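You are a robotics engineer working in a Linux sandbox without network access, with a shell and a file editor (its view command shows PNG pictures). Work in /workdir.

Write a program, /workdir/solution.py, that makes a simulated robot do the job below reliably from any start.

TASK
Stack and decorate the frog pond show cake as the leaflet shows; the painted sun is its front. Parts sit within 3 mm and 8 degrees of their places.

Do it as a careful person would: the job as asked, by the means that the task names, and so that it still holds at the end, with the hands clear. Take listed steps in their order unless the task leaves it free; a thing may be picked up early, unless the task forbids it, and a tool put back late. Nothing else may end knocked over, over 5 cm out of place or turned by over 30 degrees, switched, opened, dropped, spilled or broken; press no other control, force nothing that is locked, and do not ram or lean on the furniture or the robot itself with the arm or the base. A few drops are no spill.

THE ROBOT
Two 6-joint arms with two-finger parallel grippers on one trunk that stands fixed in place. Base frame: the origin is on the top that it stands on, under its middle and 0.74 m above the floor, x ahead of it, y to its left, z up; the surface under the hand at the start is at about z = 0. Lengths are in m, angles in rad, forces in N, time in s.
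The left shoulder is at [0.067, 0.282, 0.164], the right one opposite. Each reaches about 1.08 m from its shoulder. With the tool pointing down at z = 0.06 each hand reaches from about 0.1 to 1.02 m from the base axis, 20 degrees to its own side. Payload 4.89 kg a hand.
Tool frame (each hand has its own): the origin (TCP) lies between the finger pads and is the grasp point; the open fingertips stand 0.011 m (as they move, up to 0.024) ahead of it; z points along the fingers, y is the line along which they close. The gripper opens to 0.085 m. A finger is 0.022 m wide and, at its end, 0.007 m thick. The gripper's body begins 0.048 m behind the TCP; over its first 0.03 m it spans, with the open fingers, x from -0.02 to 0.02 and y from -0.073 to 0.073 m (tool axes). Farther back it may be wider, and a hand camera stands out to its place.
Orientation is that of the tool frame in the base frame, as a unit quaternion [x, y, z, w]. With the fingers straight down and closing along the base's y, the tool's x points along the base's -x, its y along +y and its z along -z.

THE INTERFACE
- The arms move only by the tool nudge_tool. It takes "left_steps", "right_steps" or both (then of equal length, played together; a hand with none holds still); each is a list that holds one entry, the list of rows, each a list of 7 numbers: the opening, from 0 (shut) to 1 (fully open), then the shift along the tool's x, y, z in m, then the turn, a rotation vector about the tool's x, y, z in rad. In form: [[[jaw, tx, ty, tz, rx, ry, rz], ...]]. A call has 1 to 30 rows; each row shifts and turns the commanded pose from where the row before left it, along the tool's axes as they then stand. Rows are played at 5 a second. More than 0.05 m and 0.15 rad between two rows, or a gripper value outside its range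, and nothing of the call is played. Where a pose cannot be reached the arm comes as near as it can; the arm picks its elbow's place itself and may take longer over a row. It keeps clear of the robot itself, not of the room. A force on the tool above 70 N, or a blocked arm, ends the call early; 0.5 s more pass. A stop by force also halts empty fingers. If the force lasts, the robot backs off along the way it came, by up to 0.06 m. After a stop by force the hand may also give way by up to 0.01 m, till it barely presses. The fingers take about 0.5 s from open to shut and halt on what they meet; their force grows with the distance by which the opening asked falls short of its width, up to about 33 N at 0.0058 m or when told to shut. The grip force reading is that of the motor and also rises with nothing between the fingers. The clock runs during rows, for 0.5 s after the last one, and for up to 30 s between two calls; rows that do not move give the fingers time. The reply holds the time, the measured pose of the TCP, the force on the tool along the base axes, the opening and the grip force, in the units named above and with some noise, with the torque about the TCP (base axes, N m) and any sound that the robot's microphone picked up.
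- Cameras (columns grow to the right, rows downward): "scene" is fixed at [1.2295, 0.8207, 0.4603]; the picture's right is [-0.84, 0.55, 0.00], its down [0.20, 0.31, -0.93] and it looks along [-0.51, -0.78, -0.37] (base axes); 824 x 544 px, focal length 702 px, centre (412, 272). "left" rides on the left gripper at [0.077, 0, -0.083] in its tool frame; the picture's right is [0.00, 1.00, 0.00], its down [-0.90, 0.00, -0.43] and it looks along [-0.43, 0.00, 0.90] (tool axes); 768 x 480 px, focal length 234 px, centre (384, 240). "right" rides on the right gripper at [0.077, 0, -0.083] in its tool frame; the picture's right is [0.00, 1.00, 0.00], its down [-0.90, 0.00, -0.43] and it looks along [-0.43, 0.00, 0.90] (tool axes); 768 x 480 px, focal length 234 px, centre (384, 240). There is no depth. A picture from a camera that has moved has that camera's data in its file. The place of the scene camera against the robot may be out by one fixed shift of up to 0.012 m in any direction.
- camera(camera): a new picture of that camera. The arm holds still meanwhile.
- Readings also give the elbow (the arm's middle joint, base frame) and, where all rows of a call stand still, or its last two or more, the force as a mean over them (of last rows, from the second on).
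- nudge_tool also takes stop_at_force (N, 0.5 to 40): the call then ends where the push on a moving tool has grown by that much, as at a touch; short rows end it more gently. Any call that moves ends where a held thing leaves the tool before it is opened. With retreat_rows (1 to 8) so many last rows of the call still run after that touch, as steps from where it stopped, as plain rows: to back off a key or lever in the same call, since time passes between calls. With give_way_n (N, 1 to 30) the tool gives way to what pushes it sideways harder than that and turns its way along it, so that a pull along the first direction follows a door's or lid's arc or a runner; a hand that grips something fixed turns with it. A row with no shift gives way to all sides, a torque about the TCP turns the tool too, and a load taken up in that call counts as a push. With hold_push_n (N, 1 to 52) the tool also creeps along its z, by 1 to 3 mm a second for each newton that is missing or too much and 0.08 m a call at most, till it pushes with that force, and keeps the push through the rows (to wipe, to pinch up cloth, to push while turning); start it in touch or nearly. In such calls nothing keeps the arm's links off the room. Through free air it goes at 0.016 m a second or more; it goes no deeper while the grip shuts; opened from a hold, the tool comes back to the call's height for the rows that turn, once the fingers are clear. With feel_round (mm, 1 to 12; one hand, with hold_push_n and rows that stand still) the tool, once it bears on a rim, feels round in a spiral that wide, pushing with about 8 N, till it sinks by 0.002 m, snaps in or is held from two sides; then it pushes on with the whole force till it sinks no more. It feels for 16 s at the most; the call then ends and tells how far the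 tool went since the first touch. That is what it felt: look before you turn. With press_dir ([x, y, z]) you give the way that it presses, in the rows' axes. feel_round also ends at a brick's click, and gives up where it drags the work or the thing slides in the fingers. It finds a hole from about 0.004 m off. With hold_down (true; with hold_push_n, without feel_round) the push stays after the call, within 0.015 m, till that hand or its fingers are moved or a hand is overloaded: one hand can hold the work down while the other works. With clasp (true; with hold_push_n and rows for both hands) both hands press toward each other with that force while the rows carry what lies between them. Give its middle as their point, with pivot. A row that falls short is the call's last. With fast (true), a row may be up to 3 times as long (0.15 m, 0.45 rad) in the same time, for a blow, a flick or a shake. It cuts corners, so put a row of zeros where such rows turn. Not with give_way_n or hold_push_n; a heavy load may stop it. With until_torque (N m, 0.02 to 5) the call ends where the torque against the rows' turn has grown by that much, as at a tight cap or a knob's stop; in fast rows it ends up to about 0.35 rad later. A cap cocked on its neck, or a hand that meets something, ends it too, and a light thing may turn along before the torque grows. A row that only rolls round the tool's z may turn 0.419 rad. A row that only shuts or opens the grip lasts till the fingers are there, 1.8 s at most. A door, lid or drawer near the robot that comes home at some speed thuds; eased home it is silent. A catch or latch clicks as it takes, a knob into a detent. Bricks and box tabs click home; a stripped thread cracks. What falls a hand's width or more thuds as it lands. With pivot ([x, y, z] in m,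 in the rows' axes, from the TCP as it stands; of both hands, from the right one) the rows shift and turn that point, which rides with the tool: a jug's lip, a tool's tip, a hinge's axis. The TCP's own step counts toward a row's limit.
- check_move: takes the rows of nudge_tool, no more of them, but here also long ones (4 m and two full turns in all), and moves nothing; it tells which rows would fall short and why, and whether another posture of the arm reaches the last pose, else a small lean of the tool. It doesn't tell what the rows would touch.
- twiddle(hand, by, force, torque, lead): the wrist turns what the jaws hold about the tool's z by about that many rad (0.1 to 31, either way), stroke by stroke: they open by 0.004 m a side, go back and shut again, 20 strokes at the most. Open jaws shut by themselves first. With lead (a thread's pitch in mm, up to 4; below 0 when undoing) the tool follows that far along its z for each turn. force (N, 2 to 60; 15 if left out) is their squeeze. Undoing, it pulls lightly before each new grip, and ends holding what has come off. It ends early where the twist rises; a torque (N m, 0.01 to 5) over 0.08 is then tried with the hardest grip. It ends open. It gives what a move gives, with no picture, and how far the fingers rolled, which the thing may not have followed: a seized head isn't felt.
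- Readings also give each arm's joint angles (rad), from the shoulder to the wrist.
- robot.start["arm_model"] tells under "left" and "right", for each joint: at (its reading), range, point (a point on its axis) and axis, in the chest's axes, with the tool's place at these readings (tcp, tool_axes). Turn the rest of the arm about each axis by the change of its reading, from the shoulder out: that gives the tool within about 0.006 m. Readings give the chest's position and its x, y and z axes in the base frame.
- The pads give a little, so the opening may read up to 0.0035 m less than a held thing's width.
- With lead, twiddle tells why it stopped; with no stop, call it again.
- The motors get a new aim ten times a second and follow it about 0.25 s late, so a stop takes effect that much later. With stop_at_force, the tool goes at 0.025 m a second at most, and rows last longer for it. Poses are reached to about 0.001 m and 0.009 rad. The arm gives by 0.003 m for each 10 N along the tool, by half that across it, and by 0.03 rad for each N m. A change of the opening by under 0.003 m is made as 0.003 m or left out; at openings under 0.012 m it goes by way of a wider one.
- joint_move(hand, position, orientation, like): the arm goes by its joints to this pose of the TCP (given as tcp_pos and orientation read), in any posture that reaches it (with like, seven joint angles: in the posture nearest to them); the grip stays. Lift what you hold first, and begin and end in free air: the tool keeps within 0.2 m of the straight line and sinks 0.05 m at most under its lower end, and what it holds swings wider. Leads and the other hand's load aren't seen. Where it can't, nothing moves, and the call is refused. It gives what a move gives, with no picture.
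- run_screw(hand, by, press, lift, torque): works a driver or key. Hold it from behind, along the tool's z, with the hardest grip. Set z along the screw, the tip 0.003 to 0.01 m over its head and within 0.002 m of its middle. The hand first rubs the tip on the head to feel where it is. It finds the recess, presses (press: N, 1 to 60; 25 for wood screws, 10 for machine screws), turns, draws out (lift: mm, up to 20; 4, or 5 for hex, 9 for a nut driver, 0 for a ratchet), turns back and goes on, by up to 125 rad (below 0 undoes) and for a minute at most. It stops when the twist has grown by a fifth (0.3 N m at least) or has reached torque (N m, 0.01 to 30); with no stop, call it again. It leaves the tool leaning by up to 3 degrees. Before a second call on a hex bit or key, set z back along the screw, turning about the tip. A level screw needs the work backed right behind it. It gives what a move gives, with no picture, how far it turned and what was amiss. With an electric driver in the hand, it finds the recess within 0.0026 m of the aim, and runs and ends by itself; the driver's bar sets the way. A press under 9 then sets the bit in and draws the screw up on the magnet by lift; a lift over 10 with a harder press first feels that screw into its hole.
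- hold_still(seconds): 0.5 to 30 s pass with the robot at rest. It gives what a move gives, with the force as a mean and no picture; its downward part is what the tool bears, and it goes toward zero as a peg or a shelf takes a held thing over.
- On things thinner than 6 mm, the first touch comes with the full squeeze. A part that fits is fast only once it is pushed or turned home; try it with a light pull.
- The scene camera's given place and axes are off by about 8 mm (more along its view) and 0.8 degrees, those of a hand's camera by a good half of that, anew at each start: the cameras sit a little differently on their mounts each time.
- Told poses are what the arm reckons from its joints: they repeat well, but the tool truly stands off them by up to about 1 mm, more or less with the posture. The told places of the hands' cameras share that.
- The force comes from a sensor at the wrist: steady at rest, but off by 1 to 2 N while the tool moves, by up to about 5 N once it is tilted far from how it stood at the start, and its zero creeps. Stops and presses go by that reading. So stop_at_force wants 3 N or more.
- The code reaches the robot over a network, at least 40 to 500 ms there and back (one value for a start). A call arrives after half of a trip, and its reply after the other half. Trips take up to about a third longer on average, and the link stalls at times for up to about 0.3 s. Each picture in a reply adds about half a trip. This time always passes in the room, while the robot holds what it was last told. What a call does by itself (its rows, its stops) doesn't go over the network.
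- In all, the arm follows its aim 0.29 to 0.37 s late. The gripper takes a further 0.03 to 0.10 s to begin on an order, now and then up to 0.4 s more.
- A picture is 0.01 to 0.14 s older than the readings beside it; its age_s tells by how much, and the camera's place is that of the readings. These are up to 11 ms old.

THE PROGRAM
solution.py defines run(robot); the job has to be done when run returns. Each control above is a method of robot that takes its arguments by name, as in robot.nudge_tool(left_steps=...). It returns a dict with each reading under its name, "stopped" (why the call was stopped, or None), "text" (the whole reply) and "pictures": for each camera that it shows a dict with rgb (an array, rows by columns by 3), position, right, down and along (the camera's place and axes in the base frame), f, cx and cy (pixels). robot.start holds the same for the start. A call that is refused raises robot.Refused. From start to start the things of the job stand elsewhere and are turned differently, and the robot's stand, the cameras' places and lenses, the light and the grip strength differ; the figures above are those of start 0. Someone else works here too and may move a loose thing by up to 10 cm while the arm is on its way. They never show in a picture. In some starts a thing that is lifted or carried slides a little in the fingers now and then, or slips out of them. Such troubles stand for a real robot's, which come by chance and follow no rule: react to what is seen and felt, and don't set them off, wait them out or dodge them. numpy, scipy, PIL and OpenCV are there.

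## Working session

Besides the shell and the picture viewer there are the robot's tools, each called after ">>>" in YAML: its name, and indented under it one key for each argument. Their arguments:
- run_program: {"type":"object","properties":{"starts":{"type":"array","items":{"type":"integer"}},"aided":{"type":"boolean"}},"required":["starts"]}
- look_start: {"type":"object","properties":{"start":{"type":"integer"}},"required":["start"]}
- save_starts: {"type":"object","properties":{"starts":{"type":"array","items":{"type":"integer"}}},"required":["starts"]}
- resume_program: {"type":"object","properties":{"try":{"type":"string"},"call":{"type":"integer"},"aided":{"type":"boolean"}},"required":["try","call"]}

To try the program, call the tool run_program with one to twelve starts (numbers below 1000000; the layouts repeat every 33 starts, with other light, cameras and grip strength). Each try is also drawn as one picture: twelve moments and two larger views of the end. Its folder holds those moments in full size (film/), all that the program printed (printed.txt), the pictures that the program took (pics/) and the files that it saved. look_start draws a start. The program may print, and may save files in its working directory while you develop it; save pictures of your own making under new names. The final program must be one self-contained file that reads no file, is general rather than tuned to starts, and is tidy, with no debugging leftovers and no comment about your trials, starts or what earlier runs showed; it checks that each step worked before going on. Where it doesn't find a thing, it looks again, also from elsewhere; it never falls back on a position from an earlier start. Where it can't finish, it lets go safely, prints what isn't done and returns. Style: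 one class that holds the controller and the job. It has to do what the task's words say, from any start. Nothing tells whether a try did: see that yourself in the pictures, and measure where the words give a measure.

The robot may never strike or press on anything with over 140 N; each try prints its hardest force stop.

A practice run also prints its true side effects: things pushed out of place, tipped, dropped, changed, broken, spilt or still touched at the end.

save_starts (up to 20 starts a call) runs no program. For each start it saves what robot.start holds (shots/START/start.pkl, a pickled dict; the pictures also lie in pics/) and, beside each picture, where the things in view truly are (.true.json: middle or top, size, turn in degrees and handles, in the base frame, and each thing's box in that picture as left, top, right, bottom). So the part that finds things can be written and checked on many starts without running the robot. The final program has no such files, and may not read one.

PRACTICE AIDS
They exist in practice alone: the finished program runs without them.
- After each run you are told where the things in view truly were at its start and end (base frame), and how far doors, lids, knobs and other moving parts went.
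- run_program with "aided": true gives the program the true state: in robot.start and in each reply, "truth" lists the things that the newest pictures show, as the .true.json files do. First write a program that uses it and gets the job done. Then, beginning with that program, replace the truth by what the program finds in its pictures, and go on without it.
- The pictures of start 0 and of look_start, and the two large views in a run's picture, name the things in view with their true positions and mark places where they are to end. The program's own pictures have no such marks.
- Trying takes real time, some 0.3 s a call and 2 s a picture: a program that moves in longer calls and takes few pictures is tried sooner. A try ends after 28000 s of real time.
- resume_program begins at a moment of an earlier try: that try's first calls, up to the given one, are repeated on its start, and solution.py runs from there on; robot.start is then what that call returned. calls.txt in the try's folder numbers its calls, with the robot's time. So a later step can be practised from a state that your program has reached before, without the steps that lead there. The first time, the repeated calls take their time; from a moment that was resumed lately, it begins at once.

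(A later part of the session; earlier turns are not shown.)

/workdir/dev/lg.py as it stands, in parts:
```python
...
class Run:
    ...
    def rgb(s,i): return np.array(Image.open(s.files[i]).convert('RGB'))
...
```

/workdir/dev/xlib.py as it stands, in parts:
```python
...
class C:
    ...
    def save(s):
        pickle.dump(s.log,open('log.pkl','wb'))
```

View /workdir/v/b3.png

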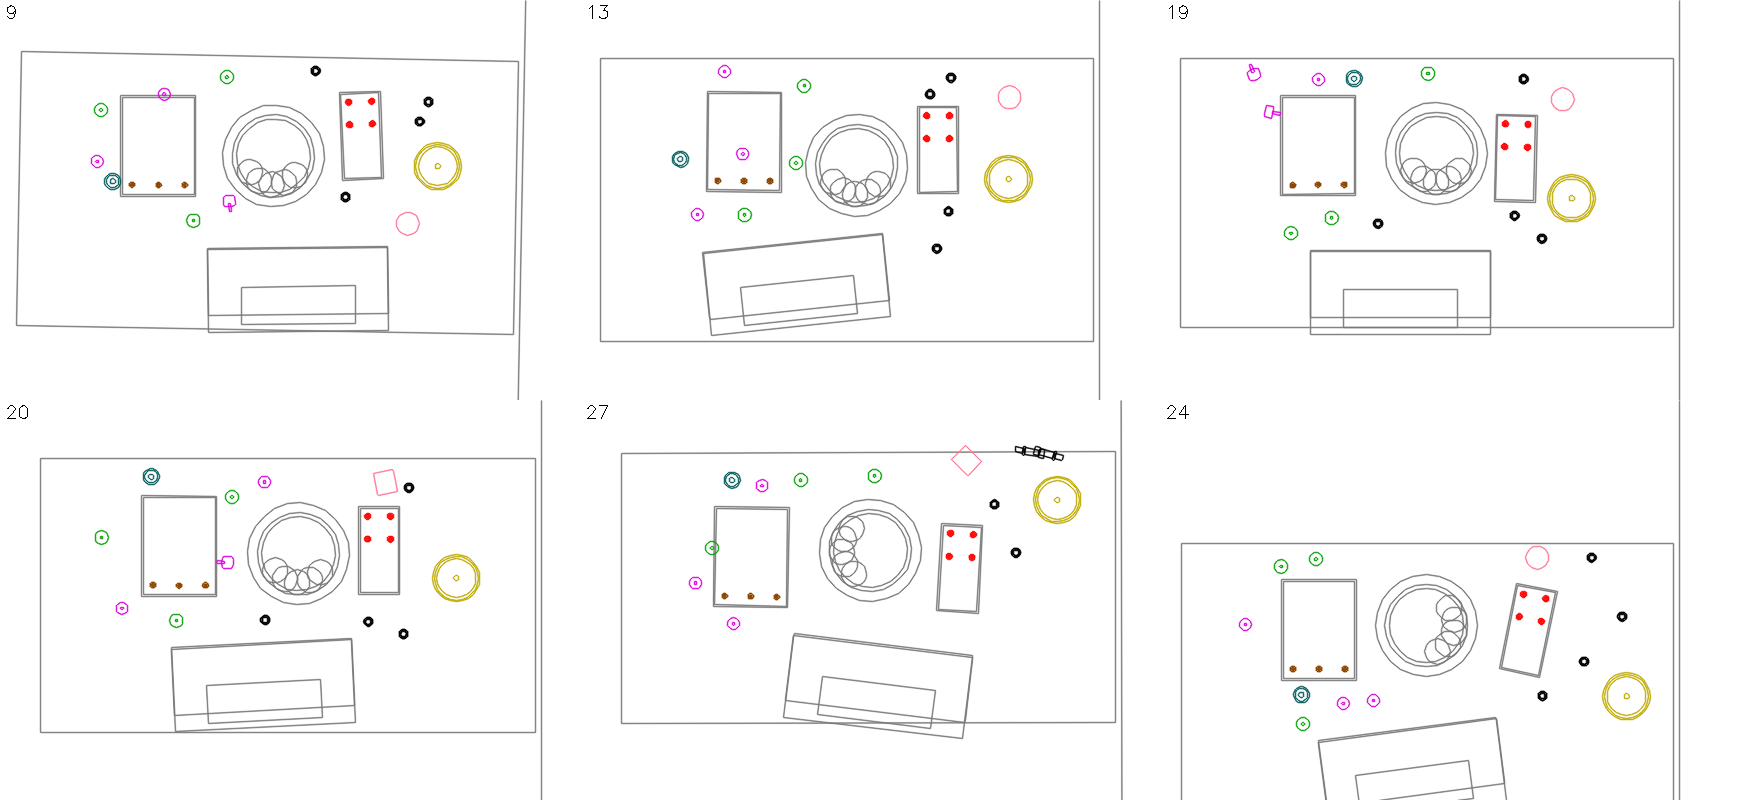

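```bash
cd /workdir/dev; python - <<'E'
from lg import *
ims=[]
for s in (24,19):
    im=np.array(Image.open(f'/workdir/runs/013_start{s}/pics/000_scene.png').convert('RGB')) if os.path.exists(f'/workdir/runs/013_start{s}/pics/000_scene.png') else Run(f'013_start{s}').rgb(0)
    ims.append(im)
a=np.hstack(ims)
b=np.hstack([np.array(Image.open(f'/workdir/shots/{s}/pics/000_{h}.png').convert('RGB')) for s,h in ((19,'left'),(19,'right'))]);b=cv2.resize(b,(a.shape[1],int(b.shape[0]*a.shape[1]/b.shape[1])))
Image.fromarray(np.vstack([a,b])).save('/workdir/v/b3.png')
E
```

```text
(no output)
```

View /workdir/v/b3.png

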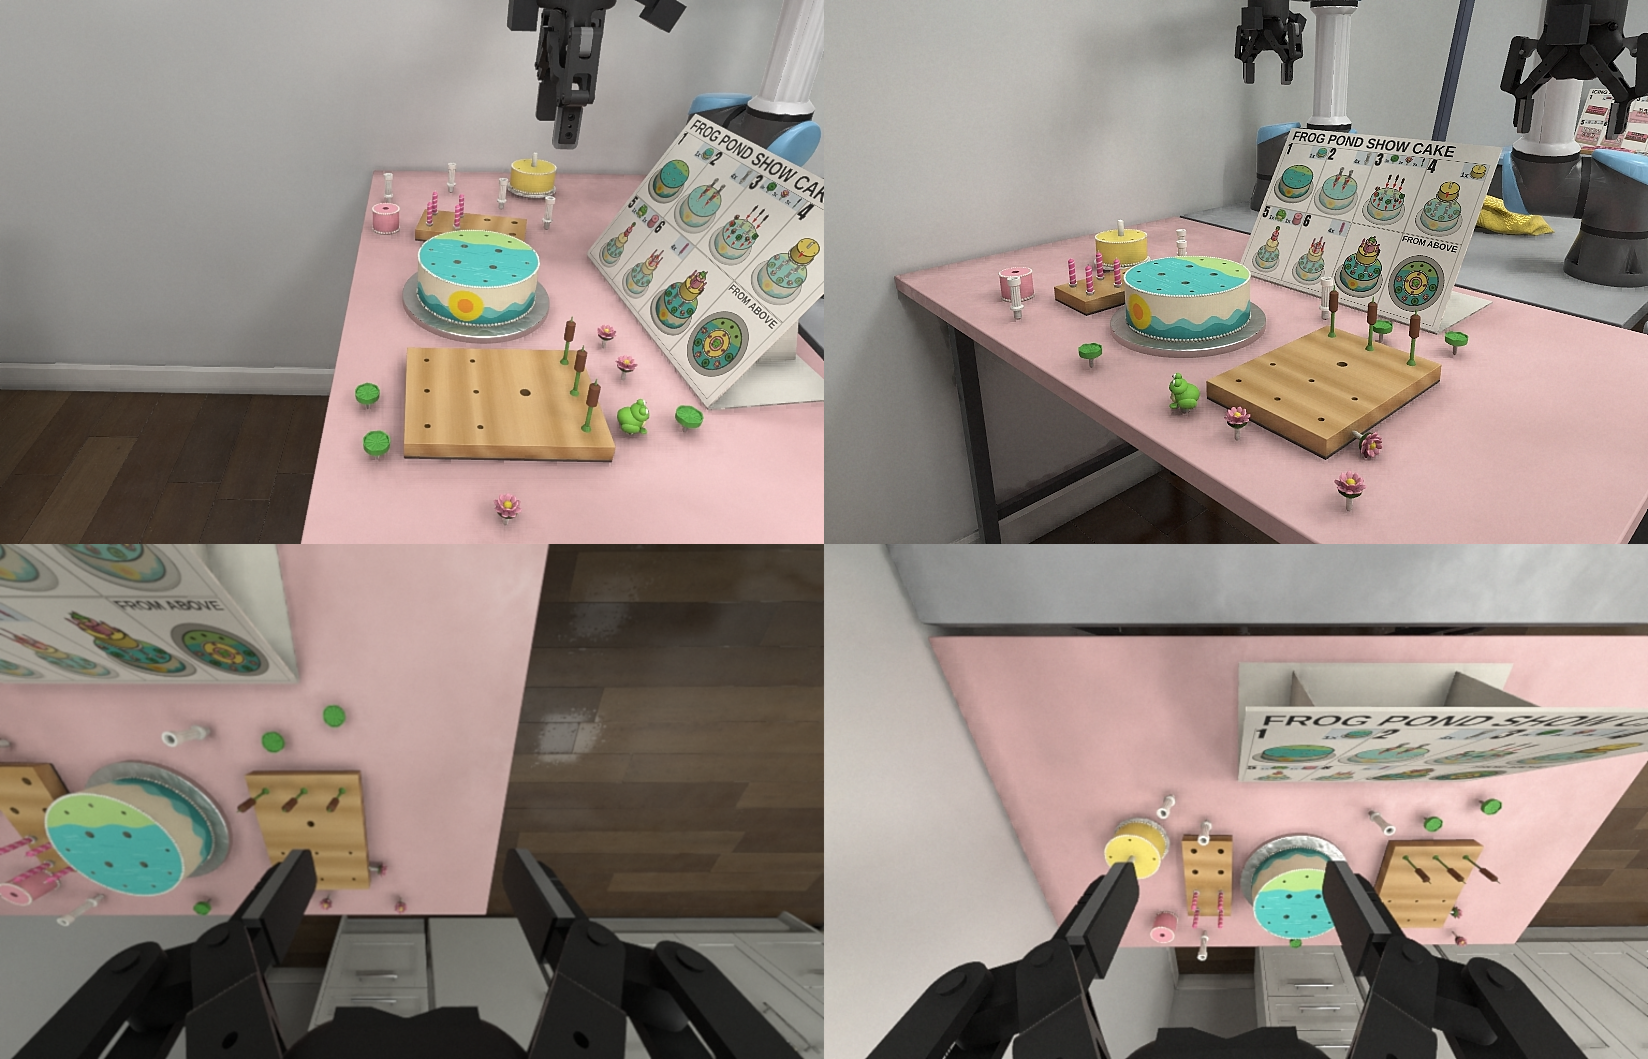

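```bash
cd /workdir/dev; wc -l src/*.py; cat src/00_head.py src/10_geom.py src/20_robot.py
```

```text
    22 src/00_head.py
   157 src/10_geom.py
   157 src/20_robot.py
   220 src/30_models.py
   247 src/40_vision.py
   201 src/50_parts.py
   265 src/60_motion.py
   187 src/70_survey.py
   122 src/75_watch.py
   443 src/80_job.py
  2021 total
"""Stacks and decorates the frog pond show cake.

Each hand camera is first calibrated on the holes in the cake. Parts are found by fitting
drawn models to colour mattes, and every move is checked against a model of the table.
A part's frame has its origin at the tip of its peg and its z axis pointing up the part.
"""
from functools import lru_cache
from types import SimpleNamespace as Record

import cv2
import numpy as np
from scipy import ndimage
from scipy.optimize import least_squares
from scipy.spatial.transform import Rotation

MM = 0.001
X, Y, Z = np.eye(3)
HANDS = {"left": 1, "right": -1}
OTHER = {"left": "right", "right": "left"}
OPEN = 0.085


# ---------------------------------------------------------------- geometry

def unit(v):
    return v / np.linalg.norm(v)


def turn(vector):
    """Matrix of a rotation vector."""
    return cv2.Rodrigues(np.asarray(vector, float))[0]


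def turn_of(matrix):
    """Rotation vector of a matrix."""
    return Rotation.from_matrix(matrix).as_rotvec()


def angle_between(u, v):
    return np.arctan2(np.linalg.norm(np.cross(u, v)), u @ v)


def swing(u, v):
    """The least rotation that takes direction u to direction v."""
    axis = np.cross(u, v)
    if np.linalg.norm(axis) < 1e-9:
        axis = np.cross(u, X if abs(u[0]) < 0.9 else Y)
    return turn(unit(axis) * angle_between(u, v))


def pose(position=(0, 0, 0), rotation=np.eye(3)):
    matrix = np.eye(4)
    matrix[:3, :3], matrix[:3, 3] = rotation, position
    return matrix


def inverse(frame):
    return pose(-frame[:3, :3].T @ frame[:3, 3], frame[:3, :3].T)


def carry(frame, points):
    """Points given in a frame, in the frame's parent."""
    return np.asarray(points) @ frame[:3, :3].T + frame[:3, 3]


def shifted(frame, shift):
    return pose(frame[:3, 3] + shift, frame[:3, :3])


def backed(frame, distance):
    """A tool pose drawn back along its own axis."""
    return shifted(frame, -distance * frame[:3, 2])


def heading(frame):
    return np.arctan2(frame[1, 0], frame[0, 0])


def level(angle):
    """The level direction at this angle from x."""
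    return np.array([np.cos(angle), np.sin(angle), 0.0])


def pointing_down(yaw):
    return turn(Z * yaw) @ np.diag([-1.0, 1.0, -1.0])


def line(start, end, step=0.045, turn_step=0.135):
    """Poses on the straight way from one pose to another, without the first."""
    spin = turn_of(start[:3, :3].T @ end[:3, :3])
    way = end[:3, 3] - start[:3, 3]
    count = int(np.ceil(max(np.linalg.norm(way) / step, np.linalg.norm(spin) / turn_step) - 1e-6))
    return [pose(start[:3, 3] + way * t, start[:3, :3] @ turn(spin * t))
            for t in np.arange(1, count + 1) / count]


def ring(radius, height, count=24):
    angles = np.arange(count) * 2 * np.pi / count
    return np.stack([radius * np.cos(angles), radius * np.sin(angles), np.full(count, height)], 1)


def solid(frame, half, colours=()):
    """A box (three half sizes) or an upright cylinder (radius, half height) about a frame."""
    return Record(frame=frame, half=np.array(half, float), colours=colours, reach=np.linalg.norm(half))


def distance_to(body, points):
    """Signed distance of points from a solid."""
    local = (points - body.frame[:3, 3]) @ body.frame[:3, :3]
    if len(body.half) == 2:
        local = np.stack([np.hypot(local[..., 0], local[..., 1]), local[..., 2]], -1)
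    out = np.abs(local) - body.half
    return np.linalg.norm(np.maximum(out, 0), axis=-1) + np.minimum(out.max(-1), 0)


def entry(body, origin, rays, margin):
    """How far along rays they enter a solid that is grown by a margin; infinite where they miss."""
    start = (origin - body.frame[:3, 3]) @ body.frame[:3, :3]
    local = rays @ body.frame[:3, :3] + 1e-12
    half = body.half + margin
    flat = slice(2, 3) if len(half) == 2 else slice(0, 3)
    middle, depth = -start[flat] / local[:, flat], half[flat.start - 3:] / np.abs(local[:, flat])
    near, far = (middle - depth).max(1), (middle + depth).min(1)
    if len(half) == 2:
        square = (local[:, :2] ** 2).sum(1)
        middle = -local[:, :2] @ start[:2] / square
        depth = np.sqrt(np.maximum(middle ** 2 - (start[:2] @ start[:2] - half[0] ** 2) / square, 0))
        near, far = np.maximum(near, middle - depth), np.minimum(far, middle + depth)
    return np.where((0 < near) & (near < far), near, np.inf)


def packed(bodies):
    """Solids as arrays, to be measured against all at once."""
    frames = np.array([inverse(body.frame) for body in bodies])
    return Record(rotation=frames[:, :3, :3], shift=frames[:, :3, 3:],
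                  middle=np.array([body.frame[:3, 3] for body in bodies]),
                  reach=np.array([body.reach for body in bodies]),
                  round=np.array([[len(body.half) == 2] for body in bodies]),
                  half=np.array([np.insert(body.half, 1, 9) if len(body.half) == 2 else body.half for body in bodies]))


def distances(solids, chosen, points):
    """Signed distances of some packed solids from points in columns, the same for all or some for each."""
    local = np.abs(solids.rotation[chosen] @ points + solids.shift[chosen])
    local[:, 0] = np.sqrt(local[:, 0] ** 2 + solids.round[chosen] * local[:, 1] ** 2)
    out = local - solids.half[chosen, :, None]
    return np.sqrt((np.maximum(out, 0) ** 2).sum(1)) + np.minimum(out.max(1), 0)


def bunched(balls):
    """Balls (x, y, z, radius) in such an order that each dozen lies close together."""
    if len(balls) <= 12:
        return np.resize(balls, (12, 4))
    order = np.argsort(balls[:, np.ptp(balls[:, :3], axis=0).argmax()], kind="stable")
    return np.vstack([bunched(half) for half in np.split(balls[order], [12 * max(len(balls) // 24, 1)])])


def clearances(balls, solids, cap):
    """Distances of bunched balls from those packed solids that are nearer than a cap, and the cap."""
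    bunches = np.ascontiguousarray(balls.reshape(-1, 12, 4).transpose(0, 2, 1))
    points, radii = bunches[:, :3], bunches[:, 3]
    middles = points.mean(2)
    reach = (np.sqrt(((points - middles[..., None]) ** 2).sum(1)) + radii).max(1) + cap
    apart = solids.middle - np.minimum(np.maximum(solids.middle, middles.min(0)), middles.max(0))
    near = np.flatnonzero(np.sqrt((apart ** 2).sum(1)) < solids.reach + reach.max())
    body, bunch = np.nonzero(distances(solids, near, middles.T) < reach)
    least = np.full(len(near) + 1, cap)
    np.minimum.at(least, body, (distances(solids, near[body], points[bunch]) - radii[bunch]).min(1))
    return least


def balls_at(frame, balls):
    return np.column_stack([carry(frame, balls[:, :3]), balls[:, 3]])


def chain(start, end, radius, count):
    return np.column_stack([np.linspace(start, end, count), np.full(count, radius)])


# ---------------------------------------------------------------- the arms' shape

SHOULDER = np.array([0.06, 0.42, 0.164])
UPPER_ARM, FOREARM, WRIST_SIDE, WRIST_LINK, TOOL_LENGTH = 0.425, 0.392, 0.134, 0.1, 0.242
CAMERA_IN_TOOL = np.array([0.077, 0.0, -0.083])
BEST_SIGHT, SIGHT_PAST_LOAD = np.array([(-0.26, 0.0, 0.966), (0.2, 0.0, 0.98)])
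ARM_CLEARANCE = 0.012


def joints_for(hand, tool, slack=False):
    """Elbow-up posture for a tool pose, or None.

    It is given as the arm's bearing, the upper arm's lean, the elbow's bend,
    the wrist's pitch, its turn to the side and its roll.
    """
    side, along = HANDS[hand], tool[:3, 2]
    wrist = tool[:3, 3] - TOOL_LENGTH * along - SHOULDER * (1, side, 1)
    radius = np.hypot(wrist[0], wrist[1])
    if radius < (0.15 if slack else 0.25):
        return None
    bearing = np.arctan2(wrist[1], wrist[0]) + side * np.arcsin(WRIST_SIDE / radius)
    ahead, across = level(bearing), level(bearing + np.pi / 2)
    sideways = np.arcsin(min(max(along @ across, -1), 1))
    pitch = np.arctan2(-along @ ahead, -along[2])
    link = ahead * np.cos(pitch) - Z * np.sin(pitch)
    out, up = (wrist - WRIST_LINK * link) @ ahead, (wrist - WRIST_LINK * link)[2]
    cosine = (out ** 2 + up ** 2 - UPPER_ARM ** 2 - FOREARM ** 2) / (2 * UPPER_ARM * FOREARM)
    if not slack and not -0.9 < cosine < 0.95:
        return None
    bend = np.arccos(min(max(cosine, -1), 1))
    lean = np.arctan2(out, up) - np.arctan2(FOREARM * np.sin(bend), UPPER_ARM + FOREARM * cosine)
    roll = np.arctan2(tool[:3, 1] @ link, -tool[:3, 0] @ link)
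    joints = np.array([bearing, lean, bend, pitch, sideways, roll])
    return joints if slack or within_limits(joints) else None


def within_limits(joints, slack=False):
    _, lean, bend, pitch, sideways, roll = joints
    more = 0.04 * slack
    return abs(roll) < 2.85 + more and abs(sideways) < 1.2 + more and -0.3 - more < lean + bend - pitch < 3.9 + more


def strain(hand, joints):
    """A cost for postures that are stretched, leaning, twisted or far over on the other arm's side."""
    bearing, _, bend, pitch, sideways, roll = joints
    over = max(-HANDS[hand] * bearing - 0.65, 0)
    if over > 0.15:
        return np.inf
    return 0.3 * (pitch ** 2 + sideways ** 2) + 0.02 * roll ** 2 + 2 * max(0.7 - bend, 0) ** 2 + 10 * over


def arm_shape():
    """Balls that fill an arm, each as weights on the arm's points and directions, and its radius."""
    shoulder, elbow, cuff, inward, link, along, ahead, up = np.eye(8)
    knuckle = cuff + WRIST_SIDE * inward
    wrist = knuckle + WRIST_LINK * link
    rim = elbow + 0.193 * inward + ring(0.038, 0, 12)[:, :2] @ (ahead, up)
    return np.vstack([
        chain(shoulder + 0.138 * inward, elbow + 0.138 * inward, 0.047, 23),
        np.column_stack([rim, np.full(len(rim), 0.027)]),
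        chain(elbow + 0.157 * inward, elbow + 0.027 * inward, 0.06, 5),
        chain(elbow + 0.007 * inward, cuff + 0.007 * inward, 0.042, 14),
        chain(cuff - 0.013 * inward, knuckle, 0.043, 6),
        chain(knuckle - 0.015 * link, wrist, 0.043, 5),
        chain(wrist - 0.02 * along, wrist + 0.115 * along, 0.043, 7)])


ARM_SHAPE = arm_shape()


def arm_at(hand, joints):
    """The tool's pose in a posture, and balls that fill the arm; a stretched elbow's place is less sure."""
    bearing, lean, bend, pitch, sideways, roll = joints
    side = HANDS[hand]
    ahead, across = level(bearing), level(bearing + np.pi / 2)
    shoulder = SHOULDER * (1, side, 1)
    elbow = shoulder + UPPER_ARM * (ahead * np.sin(lean) + Z * np.cos(lean))
    cuff = elbow + FOREARM * (ahead * np.sin(lean + bend) + Z * np.cos(lean + bend))
    link, down = ahead * np.cos(pitch) - Z * np.sin(pitch), -Z * np.cos(pitch) - ahead * np.sin(pitch)
    along = down * np.cos(sideways) + across * np.sin(sideways)
    beside = across * np.cos(sideways) - down * np.sin(sideways)
    axes = np.array([beside * np.sin(roll) - link * np.cos(roll), beside * np.cos(roll) + link * np.sin(roll), along])
    tool = pose(cuff - side * WRIST_SIDE * across + WRIST_LINK * link + TOOL_LENGTH * along, axes.T)
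    points = ARM_SHAPE[:, :8] @ np.array([shoulder, elbow, cuff, -side * across, link, along, ahead, Z])
    return tool, np.column_stack([points, ARM_SHAPE[:, 8] + ARM_SHAPE[:, 1] * 0.003 / min(max(bend, 0.2), 1)])


def arm_solids(hand, joints):
    """Coarse solids round an arm and its gripper."""
    tool, balls = arm_at(hand, joints)
    return [solid(pose(ball[:3]), (ball[3], ball[3]), ALL_COLOURS) for ball in balls[::3]] + [
        solid(tool @ pose((0.018, 0, -0.05)), (0.078, 0.075, 0.075), ALL_COLOURS)]


def raised(hand, joints, height):
    """A posture leant back at the shoulder till the tool is about that high."""
    _, lean, bend, *_ = joints
    lever = UPPER_ARM * np.sin(lean) + FOREARM * np.sin(lean + bend)
    return joints - np.eye(6)[1] * np.clip((height - arm_at(hand, joints)[0][2, 3]) / max(lever, 0.25), 0, 0.7)


def joint_path(postures):
    """Closely spaced postures along straight stretches between some."""
    for start, end in zip(postures, postures[1:]):
        count = int(np.ceil(np.linalg.norm((end - start) * (0.8, 0.8, 0.5, 0.3, 0.3, 0.2)) / 0.013))
        yield from np.linspace(start, end, count + 1)[1:]


def thinned(start, poses):
    """Those of closely spaced poses that make full rows."""
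    kept = [start]
    for this, following in zip(poses, poses[1:]):
        if len(line(kept[-1], following)) > 1:
            kept.append(this)
    return kept[1:] + poses[-1:]


def tip_reach(gap):
    """How far the fingertips stand ahead of the TCP at an opening."""
    return np.sqrt(0.0575 ** 2 - (gap / 2 - 0.0057) ** 2) - 0.033


def gripper_blocks(gap):
    """The gripper as sheared blocks: x range, front and rear (y, y, z), point spacing, margin."""
    inner, tip = gap / 2 / MM, tip_reach(gap) / MM
    crank = np.array([62, -np.interp(gap, (0, 0.035, OPEN), (64, 73, 88))])
    fingers = [
        ((-11, 11), (inner, inner + 7.5, tip), (inner, inner + 7.5, tip - 37), 5, 0),
        ((-9, 9), (inner + 7.5, inner + 12, tip - 6), (inner + 7.5, inner + 13, tip - 37), 6, 0),
        ((-14, 14), (inner, inner + 14, tip - 37), (inner, inner + 32, tip - 46), 7, 1),
        ((-17, 17), (inner, inner + 32, tip - 46), (7, crank[0] + 6, crank[1]), 10, 1)]
    blocks = fingers + [(x, (-a[0], -a[1], a[2]), (-b[0], -b[1], b[2]), step, margin)
                        for x, a, b, step, margin in fingers]
    return blocks + [
        ((-20, 20), (-24, 24, -48), (-44, 44, -90), 14, 1),
        ((-30, 30), (-30, 30, -100), (-30, 30, -125), 20, 4),
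        ((-57, -33), (-19, 19, -83), (-19, 19, -125), 14, 3),
        ((62, 94), (-14, 14, -84), (-14, 14, -116), 16, 3)]


def block_points(block, dense):
    """Points over a gripper block's skin, or only its corners."""
    x, front, rear, step, _ = block
    sizes = x[1] - x[0], max(abs(front[1] - front[0]), abs(rear[1] - rear[0])), front[2] - rear[2]
    counts = [2 + int(size / step - 0.01) if dense else 2 for size in sizes]
    share = np.indices(counts).reshape(3, -1).T / (np.array(counts) - 1)
    u, v, w = share[np.any(share % 1 == 0, axis=1)].T
    near, far, depth = np.outer(front, 1 - w) + np.outer(rear, w)
    return np.column_stack([x[0] + u * (x[1] - x[0]), near + v * (far - near), depth]) * MM


@lru_cache(maxsize=None)
def gripper_balls(gap_mm):
    parts = [(block_points(block, True), block[4] * MM) for block in gripper_blocks(gap_mm * MM)]
    return np.vstack([bunched(np.column_stack([points, np.full(len(points), margin)])) for points, margin in parts])
```

```bash
cd /workdir/dev; cat src/30_models.py; cat mk.sh m4.py hooks.py
```

```text
# ---------------------------------------------------------------- the things of the job

# A colour is a box in (log red/green, log blue/green, brightness), each taken against the
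# table's pink, with the softness of its edges.
COLOURS = {
    "green": ((-9, -0.28), (-9, -0.22), (0.0, 9), 0.20),
    "magenta": ((0.15, 0.5), (-0.01, 0.25), (0.08, 9), 0.10),
    "crimson": ((0.33, 9), (0.16, 9), (-1, 9), 0.12),
    "white": ((-0.42, -0.055), (-0.13, 0.14), (0.0, 9), 0.06),
    "brown": ((0.11, 9), (-9, -0.09), (0.0, 0.62), 0.08),
    "teal": ((-9, -0.5), (-0.13, 0.12), (0.3, 9), 0.05),
    "yellow": ((-0.26, -0.02), (-9, -0.28), (0.4, 9), 0.05),
    "rose": ((0.075, 9), (-0.01, 9), (0.0, 9), 0.05),
    "pond": ((-9, -0.24), (-9, 9), (0.3, 9), 0.05),
    "wood": ((-0.06, 0.16), (-9, -0.17), (0.4, 9), 0.03),
    "table": ((-0.07, 0.09), (-0.07, 0.07), (0.3, 9), 0.02),
}
ALL_COLOURS = tuple(COLOURS)


def holes_round(radius, degrees, bore, height=0.0):
    """Holes on a circle, each as (x, y, z, radius)."""
    return [(*(radius * level(np.radians(angle)) + Z * height), bore) for angle in degrees]


NARROW_BORE, WIDE_BORE = 0.0032, 0.0062

# The cake's frame lies in its top, with y toward the bank and the sun at -y.
CAKE_TOP, CAKE_RADIUS, DRUM_RADIUS = 0.082, 0.096, 0.121
BANK = holes_round(0.068, range(38, 143, 26), 0.03)
PILLAR_HOLES = holes_round(0.0396, (45, 135, 225, 315), WIDE_BORE)
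PAD_HOLES = holes_round(0.077, (0, 216, 288), NARROW_BORE)
LILY_HOLES = holes_round(0.077, (180, 252, 324), NARROW_BORE)
BULRUSH_HOLES = holes_round(0.077, (90, 58, 122), NARROW_BORE)
CAKE_HOLES = PILLAR_HOLES + PAD_HOLES + LILY_HOLES + BULRUSH_HOLES
PILLAR_TOPS = holes_round(0.0396, (45, 135, 225, 315), 0.0052, 0.050)
TIER_HOLES = holes_round(0.040, (0, 90, 180, 270), NARROW_BORE, 0.062)
CANDLE_HOLES = holes_round(0.040, (0, 90, 180, 270), NARROW_BORE, 0.104)
FROG_HOLE = (0, 0, 0.150, WIDE_BORE)
DOWEL_TOP = (0, 0, 0.135)
LEAFLET_SIZE, LEAFLET_LEAN = (0.424, 0.306), np.radians(30)
BOARDS = [
    Record(half=(0.119, 0.089), height=0.024,
           holes=[(x, y, 0, NARROW_BORE) for x in (-0.093, 0.031, 0.093) for y in (-0.062, 0, 0.062)]
           + [(-0.031, 0, 0, WIDE_BORE)]),
    Record(half=(0.104, 0.049), height=0.028,
           holes=[(x, y, 0, WIDE_BORE if x < 0 else NARROW_BORE)
                  for x in (-0.081, -0.027, 0.027, 0.081) for y in (-0.027, 0.027)])]


def turned(colour, *profile, share=1.0):
    """A convex turned shape from (radius, height) pairs in mm."""
    return np.vstack([ring(radius, height) for radius, height in profile]) * MM, colour, share


def egg(colour, middle, radii, share=1.0):
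    """An ellipsoid, in mm."""
    ball = np.vstack([ring(np.cos(a), np.sin(a), 14) for a in np.linspace(-1.4, 1.4, 8)])
    return (ball * radii + middle) * MM, colour, share


def peg(radius, length):
    return turned("white", (radius * 0.6, 0), (radius, 3.5), (radius, length))


def handle_of(width, height, depth):
    """A place to grip a part: its width, its height on the part and how far the fingertips go past it, in mm."""
    return Record(width=width * MM, height=height * MM, depth=depth * MM)


PEG_HANDLE = handle_of(6, 5.5, 6)
SPINS = np.radians(np.arange(0, 360, 15))
LEANS = np.arange(-180, 180, 15)


def grips_of(leans=LEANS, slides=(0, -6, 6), shares=(1, 0.6, 0.3)):
    """Grips as (effort, lean of the part in the hand, slide along the pads, share of the full depth)."""
    return sorted((1.2 * min(lean ** 2, 1.2 * abs(lean)) + 0.03 * abs(slide) + 1.2 * (1 - share), lean, slide * MM, share)
                  for lean in np.radians(leans) for slide in slides for share in shares)


def kind(name, colours, shapes, hull, sure=0.6, **more):
    """A kind of part: its look, its hull as cylinders (radius, from, to) in mm, and a likeness that leaves no doubt."""
    hull = np.array(hull) * MM
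    points = np.vstack([shape[0] for shape in shapes])
    ends = np.cumsum([0] + [len(shape[0]) for shape in shapes])
    middle = Z * hull[:, 2].max() / 2
    skin = np.vstack([ring(radius, height, 8 + int(radius / MM)) for radius, low, high in hull
                      for height in np.linspace(low, high, 2 + int((high - low) / 0.008))])
    return Record(name=name, colours=colours, shapes=shapes, hull=hull, points=points, middle=middle,
                  balls=bunched(np.column_stack([skin, np.zeros(len(skin))])),
                  spans=[slice(*span) for span in zip(ends, ends[1:])],
                  middles=np.array([shape[0].mean(0) for shape in shapes]),
                  radius=np.linalg.norm(points - middle, axis=1).max(), height=hull[:, 2].max(),
                  sure=sure, likeness=0.75 * sure,
                  **{"round": True, "signs": colours[:1], "doubt": 0.06, "bore": NARROW_BORE,
                     "grips": grips_of(), **more})


PILLAR = kind(
    "pillar", ("white",),
    [turned("white", (3, 0), (4.7, 3.5), (4.7, 18)), turned("white", (10.3, 18), (10.3, 21.7)),
     turned("white", (6.2, 21.7), (6.2, 58.4)), turned("white", (9.5, 58.4), (9.5, 68.2))],
    [(6, 0, 18), (10.5, 18, 22), (7.5, 22, 56), (10, 56, 68)], seen_at=36 * MM, lying=(90,),
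    sure=0.72, handle=handle_of(20.4, 62, 10), peg=18 * MM, bore=WIDE_BORE)
PAD = kind(
    "lily pad", ("green", "white"),
    [peg(3, 18), turned("green", (10, 18), (14.6, 20.3), (15.2, 28.2))],
    [(3, 0, 18), (15.5, 18, 28)], seen_at=23 * MM, lying=(57, 90, 180),
    sure=0.68, handle=handle_of(30.6, 24, 3.4), peg=18 * MM)
LILY = kind(
    "water lily", ("magenta", "green", "white"),
    [peg(2.6, 18), turned("green", (5.3, 18), (10.9, 23.2), (10.9, 24)),
     turned("magenta", (8.6, 23.4), (11.8, 25.9), (11.8, 27.7)),
     turned("magenta", (7, 27.7), (10.5, 32.5)), egg(None, (0, 0, 31.1), (5.6, 5.6, 1))],
    [(3, 0, 18), (14, 18, 35)], seen_at=27 * MM, lying=(65, 90, 180),
    sure=0.55, signs=("magenta", "green"), handle=handle_of(28, 26, 5), peg=18 * MM)
BULRUSH = kind(
    "bulrush", ("brown", "green"),
    [turned(None, (1.8, 0), (3, 3.5), (3, 16)), turned("green", (4.7, 16), (4.7, 17.9), (1.5, 24)),
     turned("green", (1.5, 24), (1.5, 52.8)), turned("brown", (3, 52.8), (5.5, 56.4), (5.5, 79.3), (3, 82.9)),
     turned("green", (1.2, 82.9), (0.7, 90.1))],
    [(3, 0, 16), (6, 16, 22), (3, 22, 52), (6, 52, 82), (1.5, 82, 91)], seen_at=67 * MM, lying=(90,),
    sure=0.42, handle=handle_of(12.5, 68, 12), peg=16 * MM)
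CANDLE = kind(
    "candle", ("crimson",),
    [peg(3, 13), turned("white", (6.5, 13), (7, 17.4)), turned("crimson", (4.2, 18.5), (4.2, 52.3), share=0.62),
     turned("crimson", (4.2, 52.3), (4.2, 58.6))],
    [(3, 0, 13), (7, 13, 18), (5, 18, 59), (1, 59, 62)], seen_at=37 * MM, lying=(92,),
    sure=0.45, handle=handle_of(10.1, 51, 12), peg=13 * MM,
    grips=grips_of(np.union1d(LEANS, range(-35, 36, 5)), (0, -4, 4, -8, 8), (1, 0.6, 0.3, 0)))
FROG = kind(
    "frog", ("green",),
    [peg(6, 14), egg("green", (0, 4.1, 25.6), (15.2, 13.9, 8.9)), egg("green", (0, -5.5, 33.8), (14, 11.2, 7.8))]
    + [shape for side in (-1, 1) for shape in (
        egg("green", (side * 7.5, -6.2, 43.2), 3.9), egg("white", (side * 7.5, -10.8, 43.5), 2.2),
        egg("green", (side * 12.7, 4.2, 18.9), (5.1, 10.6, 5.8)), egg("green", (side * 9.8, -11.6, 15), (4.5, 4.5, 3)))],
    [(6, 0, 12), (19, 12, 34), (15, 34, 48)], seen_at=28 * MM, lying=(75,),
    handle=handle_of(35.3, 26, 8), peg=12 * MM, bore=WIDE_BORE, round=False)
MIDDLE_TIER = kind(
    "middle tier", ("yellow",),
    [turned("white", (56, 8), (56, 11.7)), turned("yellow", (50.4, 11.7), (50.4, 59.5), share=0.5),
     turned("white", (49.8, 59.5), (49.8, 61.4)), turned("yellow", (48.2, 61.4), (48.2, 62)),
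     turned("white", (5.5, 62), (5.5, 93.5))],
    [(46, 0, 8), (56, 8, 15), (52, 15, 63), (6, 63, 93)], seen_at=58 * MM, lying=(),
    handle=handle_of(12, 80, 11), peg=8 * MM, bore=None, doubt=1)
SMALL_TIER = kind(
    "small tier", ("rose",),
    [turned("white", (26.5, 0), (26.5, 5)), turned("rose", (24.9, 5), (24.9, 43.8)),
     turned("white", (27.2, 43.8), (27.2, 45.3)), turned("rose", (23.8, 45.3), (23.8, 46))],
    [(27, 0, 46)], seen_at=34 * MM, lying=(90,),
    handle=handle_of(53.5, 30, 10), peg=31 * MM, bore=None, doubt=0.1)
STOCK = [(MIDDLE_TIER, 1), (SMALL_TIER, 1), (BULRUSH, 3), (CANDLE, 4), (PILLAR, 4),
         (LILY, 3), (PAD, 3), (FROG, 1)]


def hull_of(part_kind, frame):
    colours = {shape[1] for shape in part_kind.shapes if shape[1]}
    if colours & {"magenta", "rose", "crimson"}:
        colours |= {"magenta", "rose"}
    colours.add("teal")
    return [solid(frame @ pose(Z * (low + high) / 2), (radius, (high - low) / 2), tuple(colours))
            for radius, low, high in part_kind.hull]


def upright(frame):
    return frame[2, 2] > 0.9


def spun(frame, angle):
    return frame @ pose(rotation=turn(Z * angle))


HOVER, LIFT, LAY_HEIGHT, RELEASE_GAP = 0.04, 0.04, 0.004, 0.007
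PICK_GAPS = 0.012, 0.006


def grip_on(handle, lean, slide, share):
    """A part's frame in the tool's, for one of the grips."""
    point = (slide, 0, tip_reach(handle.width) - share * handle.depth)
    return pose(point, turn(Y * lean) @ pointing_down(0)) @ pose(-Z * handle.height)


def grip_spins(part):
    """The turns about its axis at which a part may be taken: a lying one only with fingers about level."""
    x, y, z = part.frame[2, :3]
    return SPINS if abs(z) > 0.9 else np.radians((0, 180, 20, 200, -20, 160)) - np.arctan2(y, x)


def standoff(part_kind, in_hand):
    """How far short of home a pegged part is let go, so that the fingertips stay off the surface."""
    tips = carry(inverse(in_hand), [(x, 0, tip_reach(part_kind.handle.width)) for x in (-0.011, 0.011)])
    return max(0, part_kind.peg + 2.5 * MM - tips[:, 2].min()) if part_kind.bore else 0


def site_for(part_kind, base, mouth, marks, spins=SPINS):
    """A place for a part on a base. Its foot enters at the point `mouth`; the holes `marks` show the way."""
    return Record(kind=part_kind, base=base, seat=pose(np.array(mouth[:3]) - Z * part_kind.peg), marks=marks,
                  spins=spins, depth=part_kind.peg, handle=part_kind.handle, price=0, filled=False)


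def seats_of(sites):
    """All frames that a part may take in some sites, each with its site."""
    return [(site, spun(site.base.frame @ site.seat, spin)) for site in sites for spin in site.spins]


def hover_pose(site, seat, in_hand):
    return shifted(seat, Z * (site.depth + HOVER)) @ inverse(in_hand)


def sits_in(part, site):
    """Whether a part is in its place in a site."""
    off = inverse(site.base.frame @ site.seat) @ part.frame
    return (np.linalg.norm(carry(off, Z * part.kind.seen_at) - Z * part.kind.seen_at) < 3 * MM
            and angle_between(Z, off[:3, 2]) < 0.1 and (part.kind.round or abs(heading(off)) < 0.09))


PECKS = [np.zeros(3)] + [point for radius, count in ((0.0017, 6), (0.0033, 12)) for point in ring(radius, 0, count)]


cd /workdir/dev; cat src/*.py > core.py; cat core.py hooks.py $1 > ../solution.py; python -c "import py_compile;py_compile.compile('../solution.py',doraise=True)"
def main(b):
    b.build()


# ---- practice hooks
import pickle, time, traceback
np.set_printoptions(precision=4, suppress=True, linewidth=200)
KINDS = {k.name: k for k, _ in STOCK}
LOG = []; SETBACKS = []
def note(*a):
    with open('notes.txt', 'a') as f: print(*a, file=f)
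def snapshot(b):
    ps = [{**vars(p), 'kind': p.kind.name} for p in b.parts]
    for p in ps:
        p.pop('site', None)
    return pickle.loads(pickle.dumps(dict(parts=ps, held={h: next((i for i, p in enumerate(b.parts) if p is b.held[h]), None) for h in HANDS},
        reading={k: v for k, v in b.reading.items() if k not in ('pictures', 'text', 'arm_model')},
        **{k: getattr(b, k) for k in ('opening', 'mount', 'offset', 'cake', 'table', 'leaflet', 'boards', 'marks', 'unseen')})))
class Spy:
    def __init__(s, r): s.r = r; s.n = 0; s.start = r.start; s.Refused = r.Refused
    def __getattr__(s, k):
        def f(**kw):
            if s.b.reading['time'] > 2100 or len(SETBACKS) > 11: raise RuntimeError('practice cap')
            o = getattr(s.r, k)(**kw); s.n += 1
            if k == 'camera':
                P = dict(o['pictures'][kw['camera']]); P.pop('rgb')
                LOG.append(dict(n=s.n, hand=kw['camera'], pic=P, by=[f.name for f in traceback.extract_stack()[-5:-1]], state=snapshot(s.b)))
            elif o.get('stopped'): note('  call', s.n, 'STOP', o['stopped'])
            return o
        return f
def run(robot):
    spy = Spy(robot); b = spy.b = CakeBuilder(spy)
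    t = time.process_time()
    try:
        main(b)
    except Exception:
        note(traceback.format_exc()); print(traceback.format_exc()[-300:])
    finally:
        LOG.append(dict(n=spy.n, hand=None, state=snapshot(b))); pickle.dump(LOG, open('log.pkl', 'wb'))
        note('cpu', round(time.process_time() - t), 'sim', b.reading['time'], 'calls', spy.n, 'pics', len(LOG))
def traced(name, after):
    f = getattr(CakeBuilder, name)
    def g(self, *a, **k):
        pre = dict(cake=self.cake and self.cake.frame.copy(), ih={h: p and p.in_hand.copy() for h, p in self.held.items()}, n=self.robot.n)
        if name == 'aim': pre['base'] = a[0].base.frame.copy()
        o = f(self, *a, **k); after(self, o, pre, *a); return o
    setattr(CakeBuilder, name, g)
mm = lambda v: (np.asarray(v) * 1e3).round(1)
dg = lambda f: round(np.degrees(angle_between(Z, f[:3, 2])), 1)
traced('pick', lambda b, o, pre, h, p, s: note(f'PICK {pre["n"]}-{b.robot.n} pic{len(LOG)-1}', h, p.kind.name, mm(p.frame[:3, 3]), dg(p.frame), 'sc', round(p.score, 2), 'lean', round(180 - dg(p.in_hand)), 'spin', round(np.degrees(np.arctan2(p.in_hand[1, 1], p.in_hand[1, 0]))), 'gap', mm(b.gap(h)), 'Fz', round(b.force(h)[2], 1)))
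traced('check_grip', lambda b, o, pre, h, v: note(f'  grip pic{len(LOG)-1}', mm((b.held[h].in_hand - pre['ih'][h])[:3, 3]), np.degrees(turn_of(b.held[h].in_hand[:3, :3] @ pre['ih'][h][:3, :3].T)).round(1), 'sc', round(b.held[h].score, 2)))
traced('aim', lambda b, o, pre, s, v: note('  aim', o, mm((s.base.frame - pre['base'])[:3, 3])))
traced('insert', lambda b, o, pre, h, home, d, sh: note('  in', mm((b.tool(h) - home)[:3, 3]), 'F', b.force(h).round(1), 'calls', b.robot.n - pre['n']))
traced('find_cake_again', lambda b, o, pre, h, v: note('CAKE', b.robot.n, mm((b.cake.frame - pre['cake'])[:3, 3])))
traced('forget', lambda b, o, pre, p: note('FORGET', b.robot.n, f'pic{len(LOG)-1}', p.kind.name, mm(p.frame[:3, 3]), round(p.score, 2)))
traced('confirm', lambda b, o, pre, h, p, s: note('  conf', b.known(p), f'pic{len(LOG)-1}', round(p.score, 2), mm((inverse(s.base.frame @ s.seat) @ p.frame)[:3, 3]), 'cake' if s.base is b.cake else 'BOARD', 't', round(b.reading['time'])))
traced('refit', lambda b, o, pre, p, v: note('  refit', o, p.kind.name, f'pic{len(LOG)-1}', mm(p.frame[:3, 3]), dg(p.frame), round(p.score, 2)))
traced('search', lambda b, o, pre, s, v: note('SEARCH', b.robot.n, f'pic{len(LOG)-1}', 'missing', [k.name for k in b.missing()], 't', round(b.reading['time'])))
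traced('choose', lambda b, o, pre, s: note('CHOOSE', o.hand, o.part.kind.name, mm(o.part.frame[:3, 3]), dg(o.part.frame), 'cost', round(o.cost, 2), 'cake' if o.sites[0].base is b.cake else 'BOARD' if o.sites[0].depth else 'TABLE', 'cpu', round(time.process_time())))
_print = print
def print(*a, **k):
    _print(*a, **k)
    if not k: note('PRINT', *a); SETBACKS.append(a)
```

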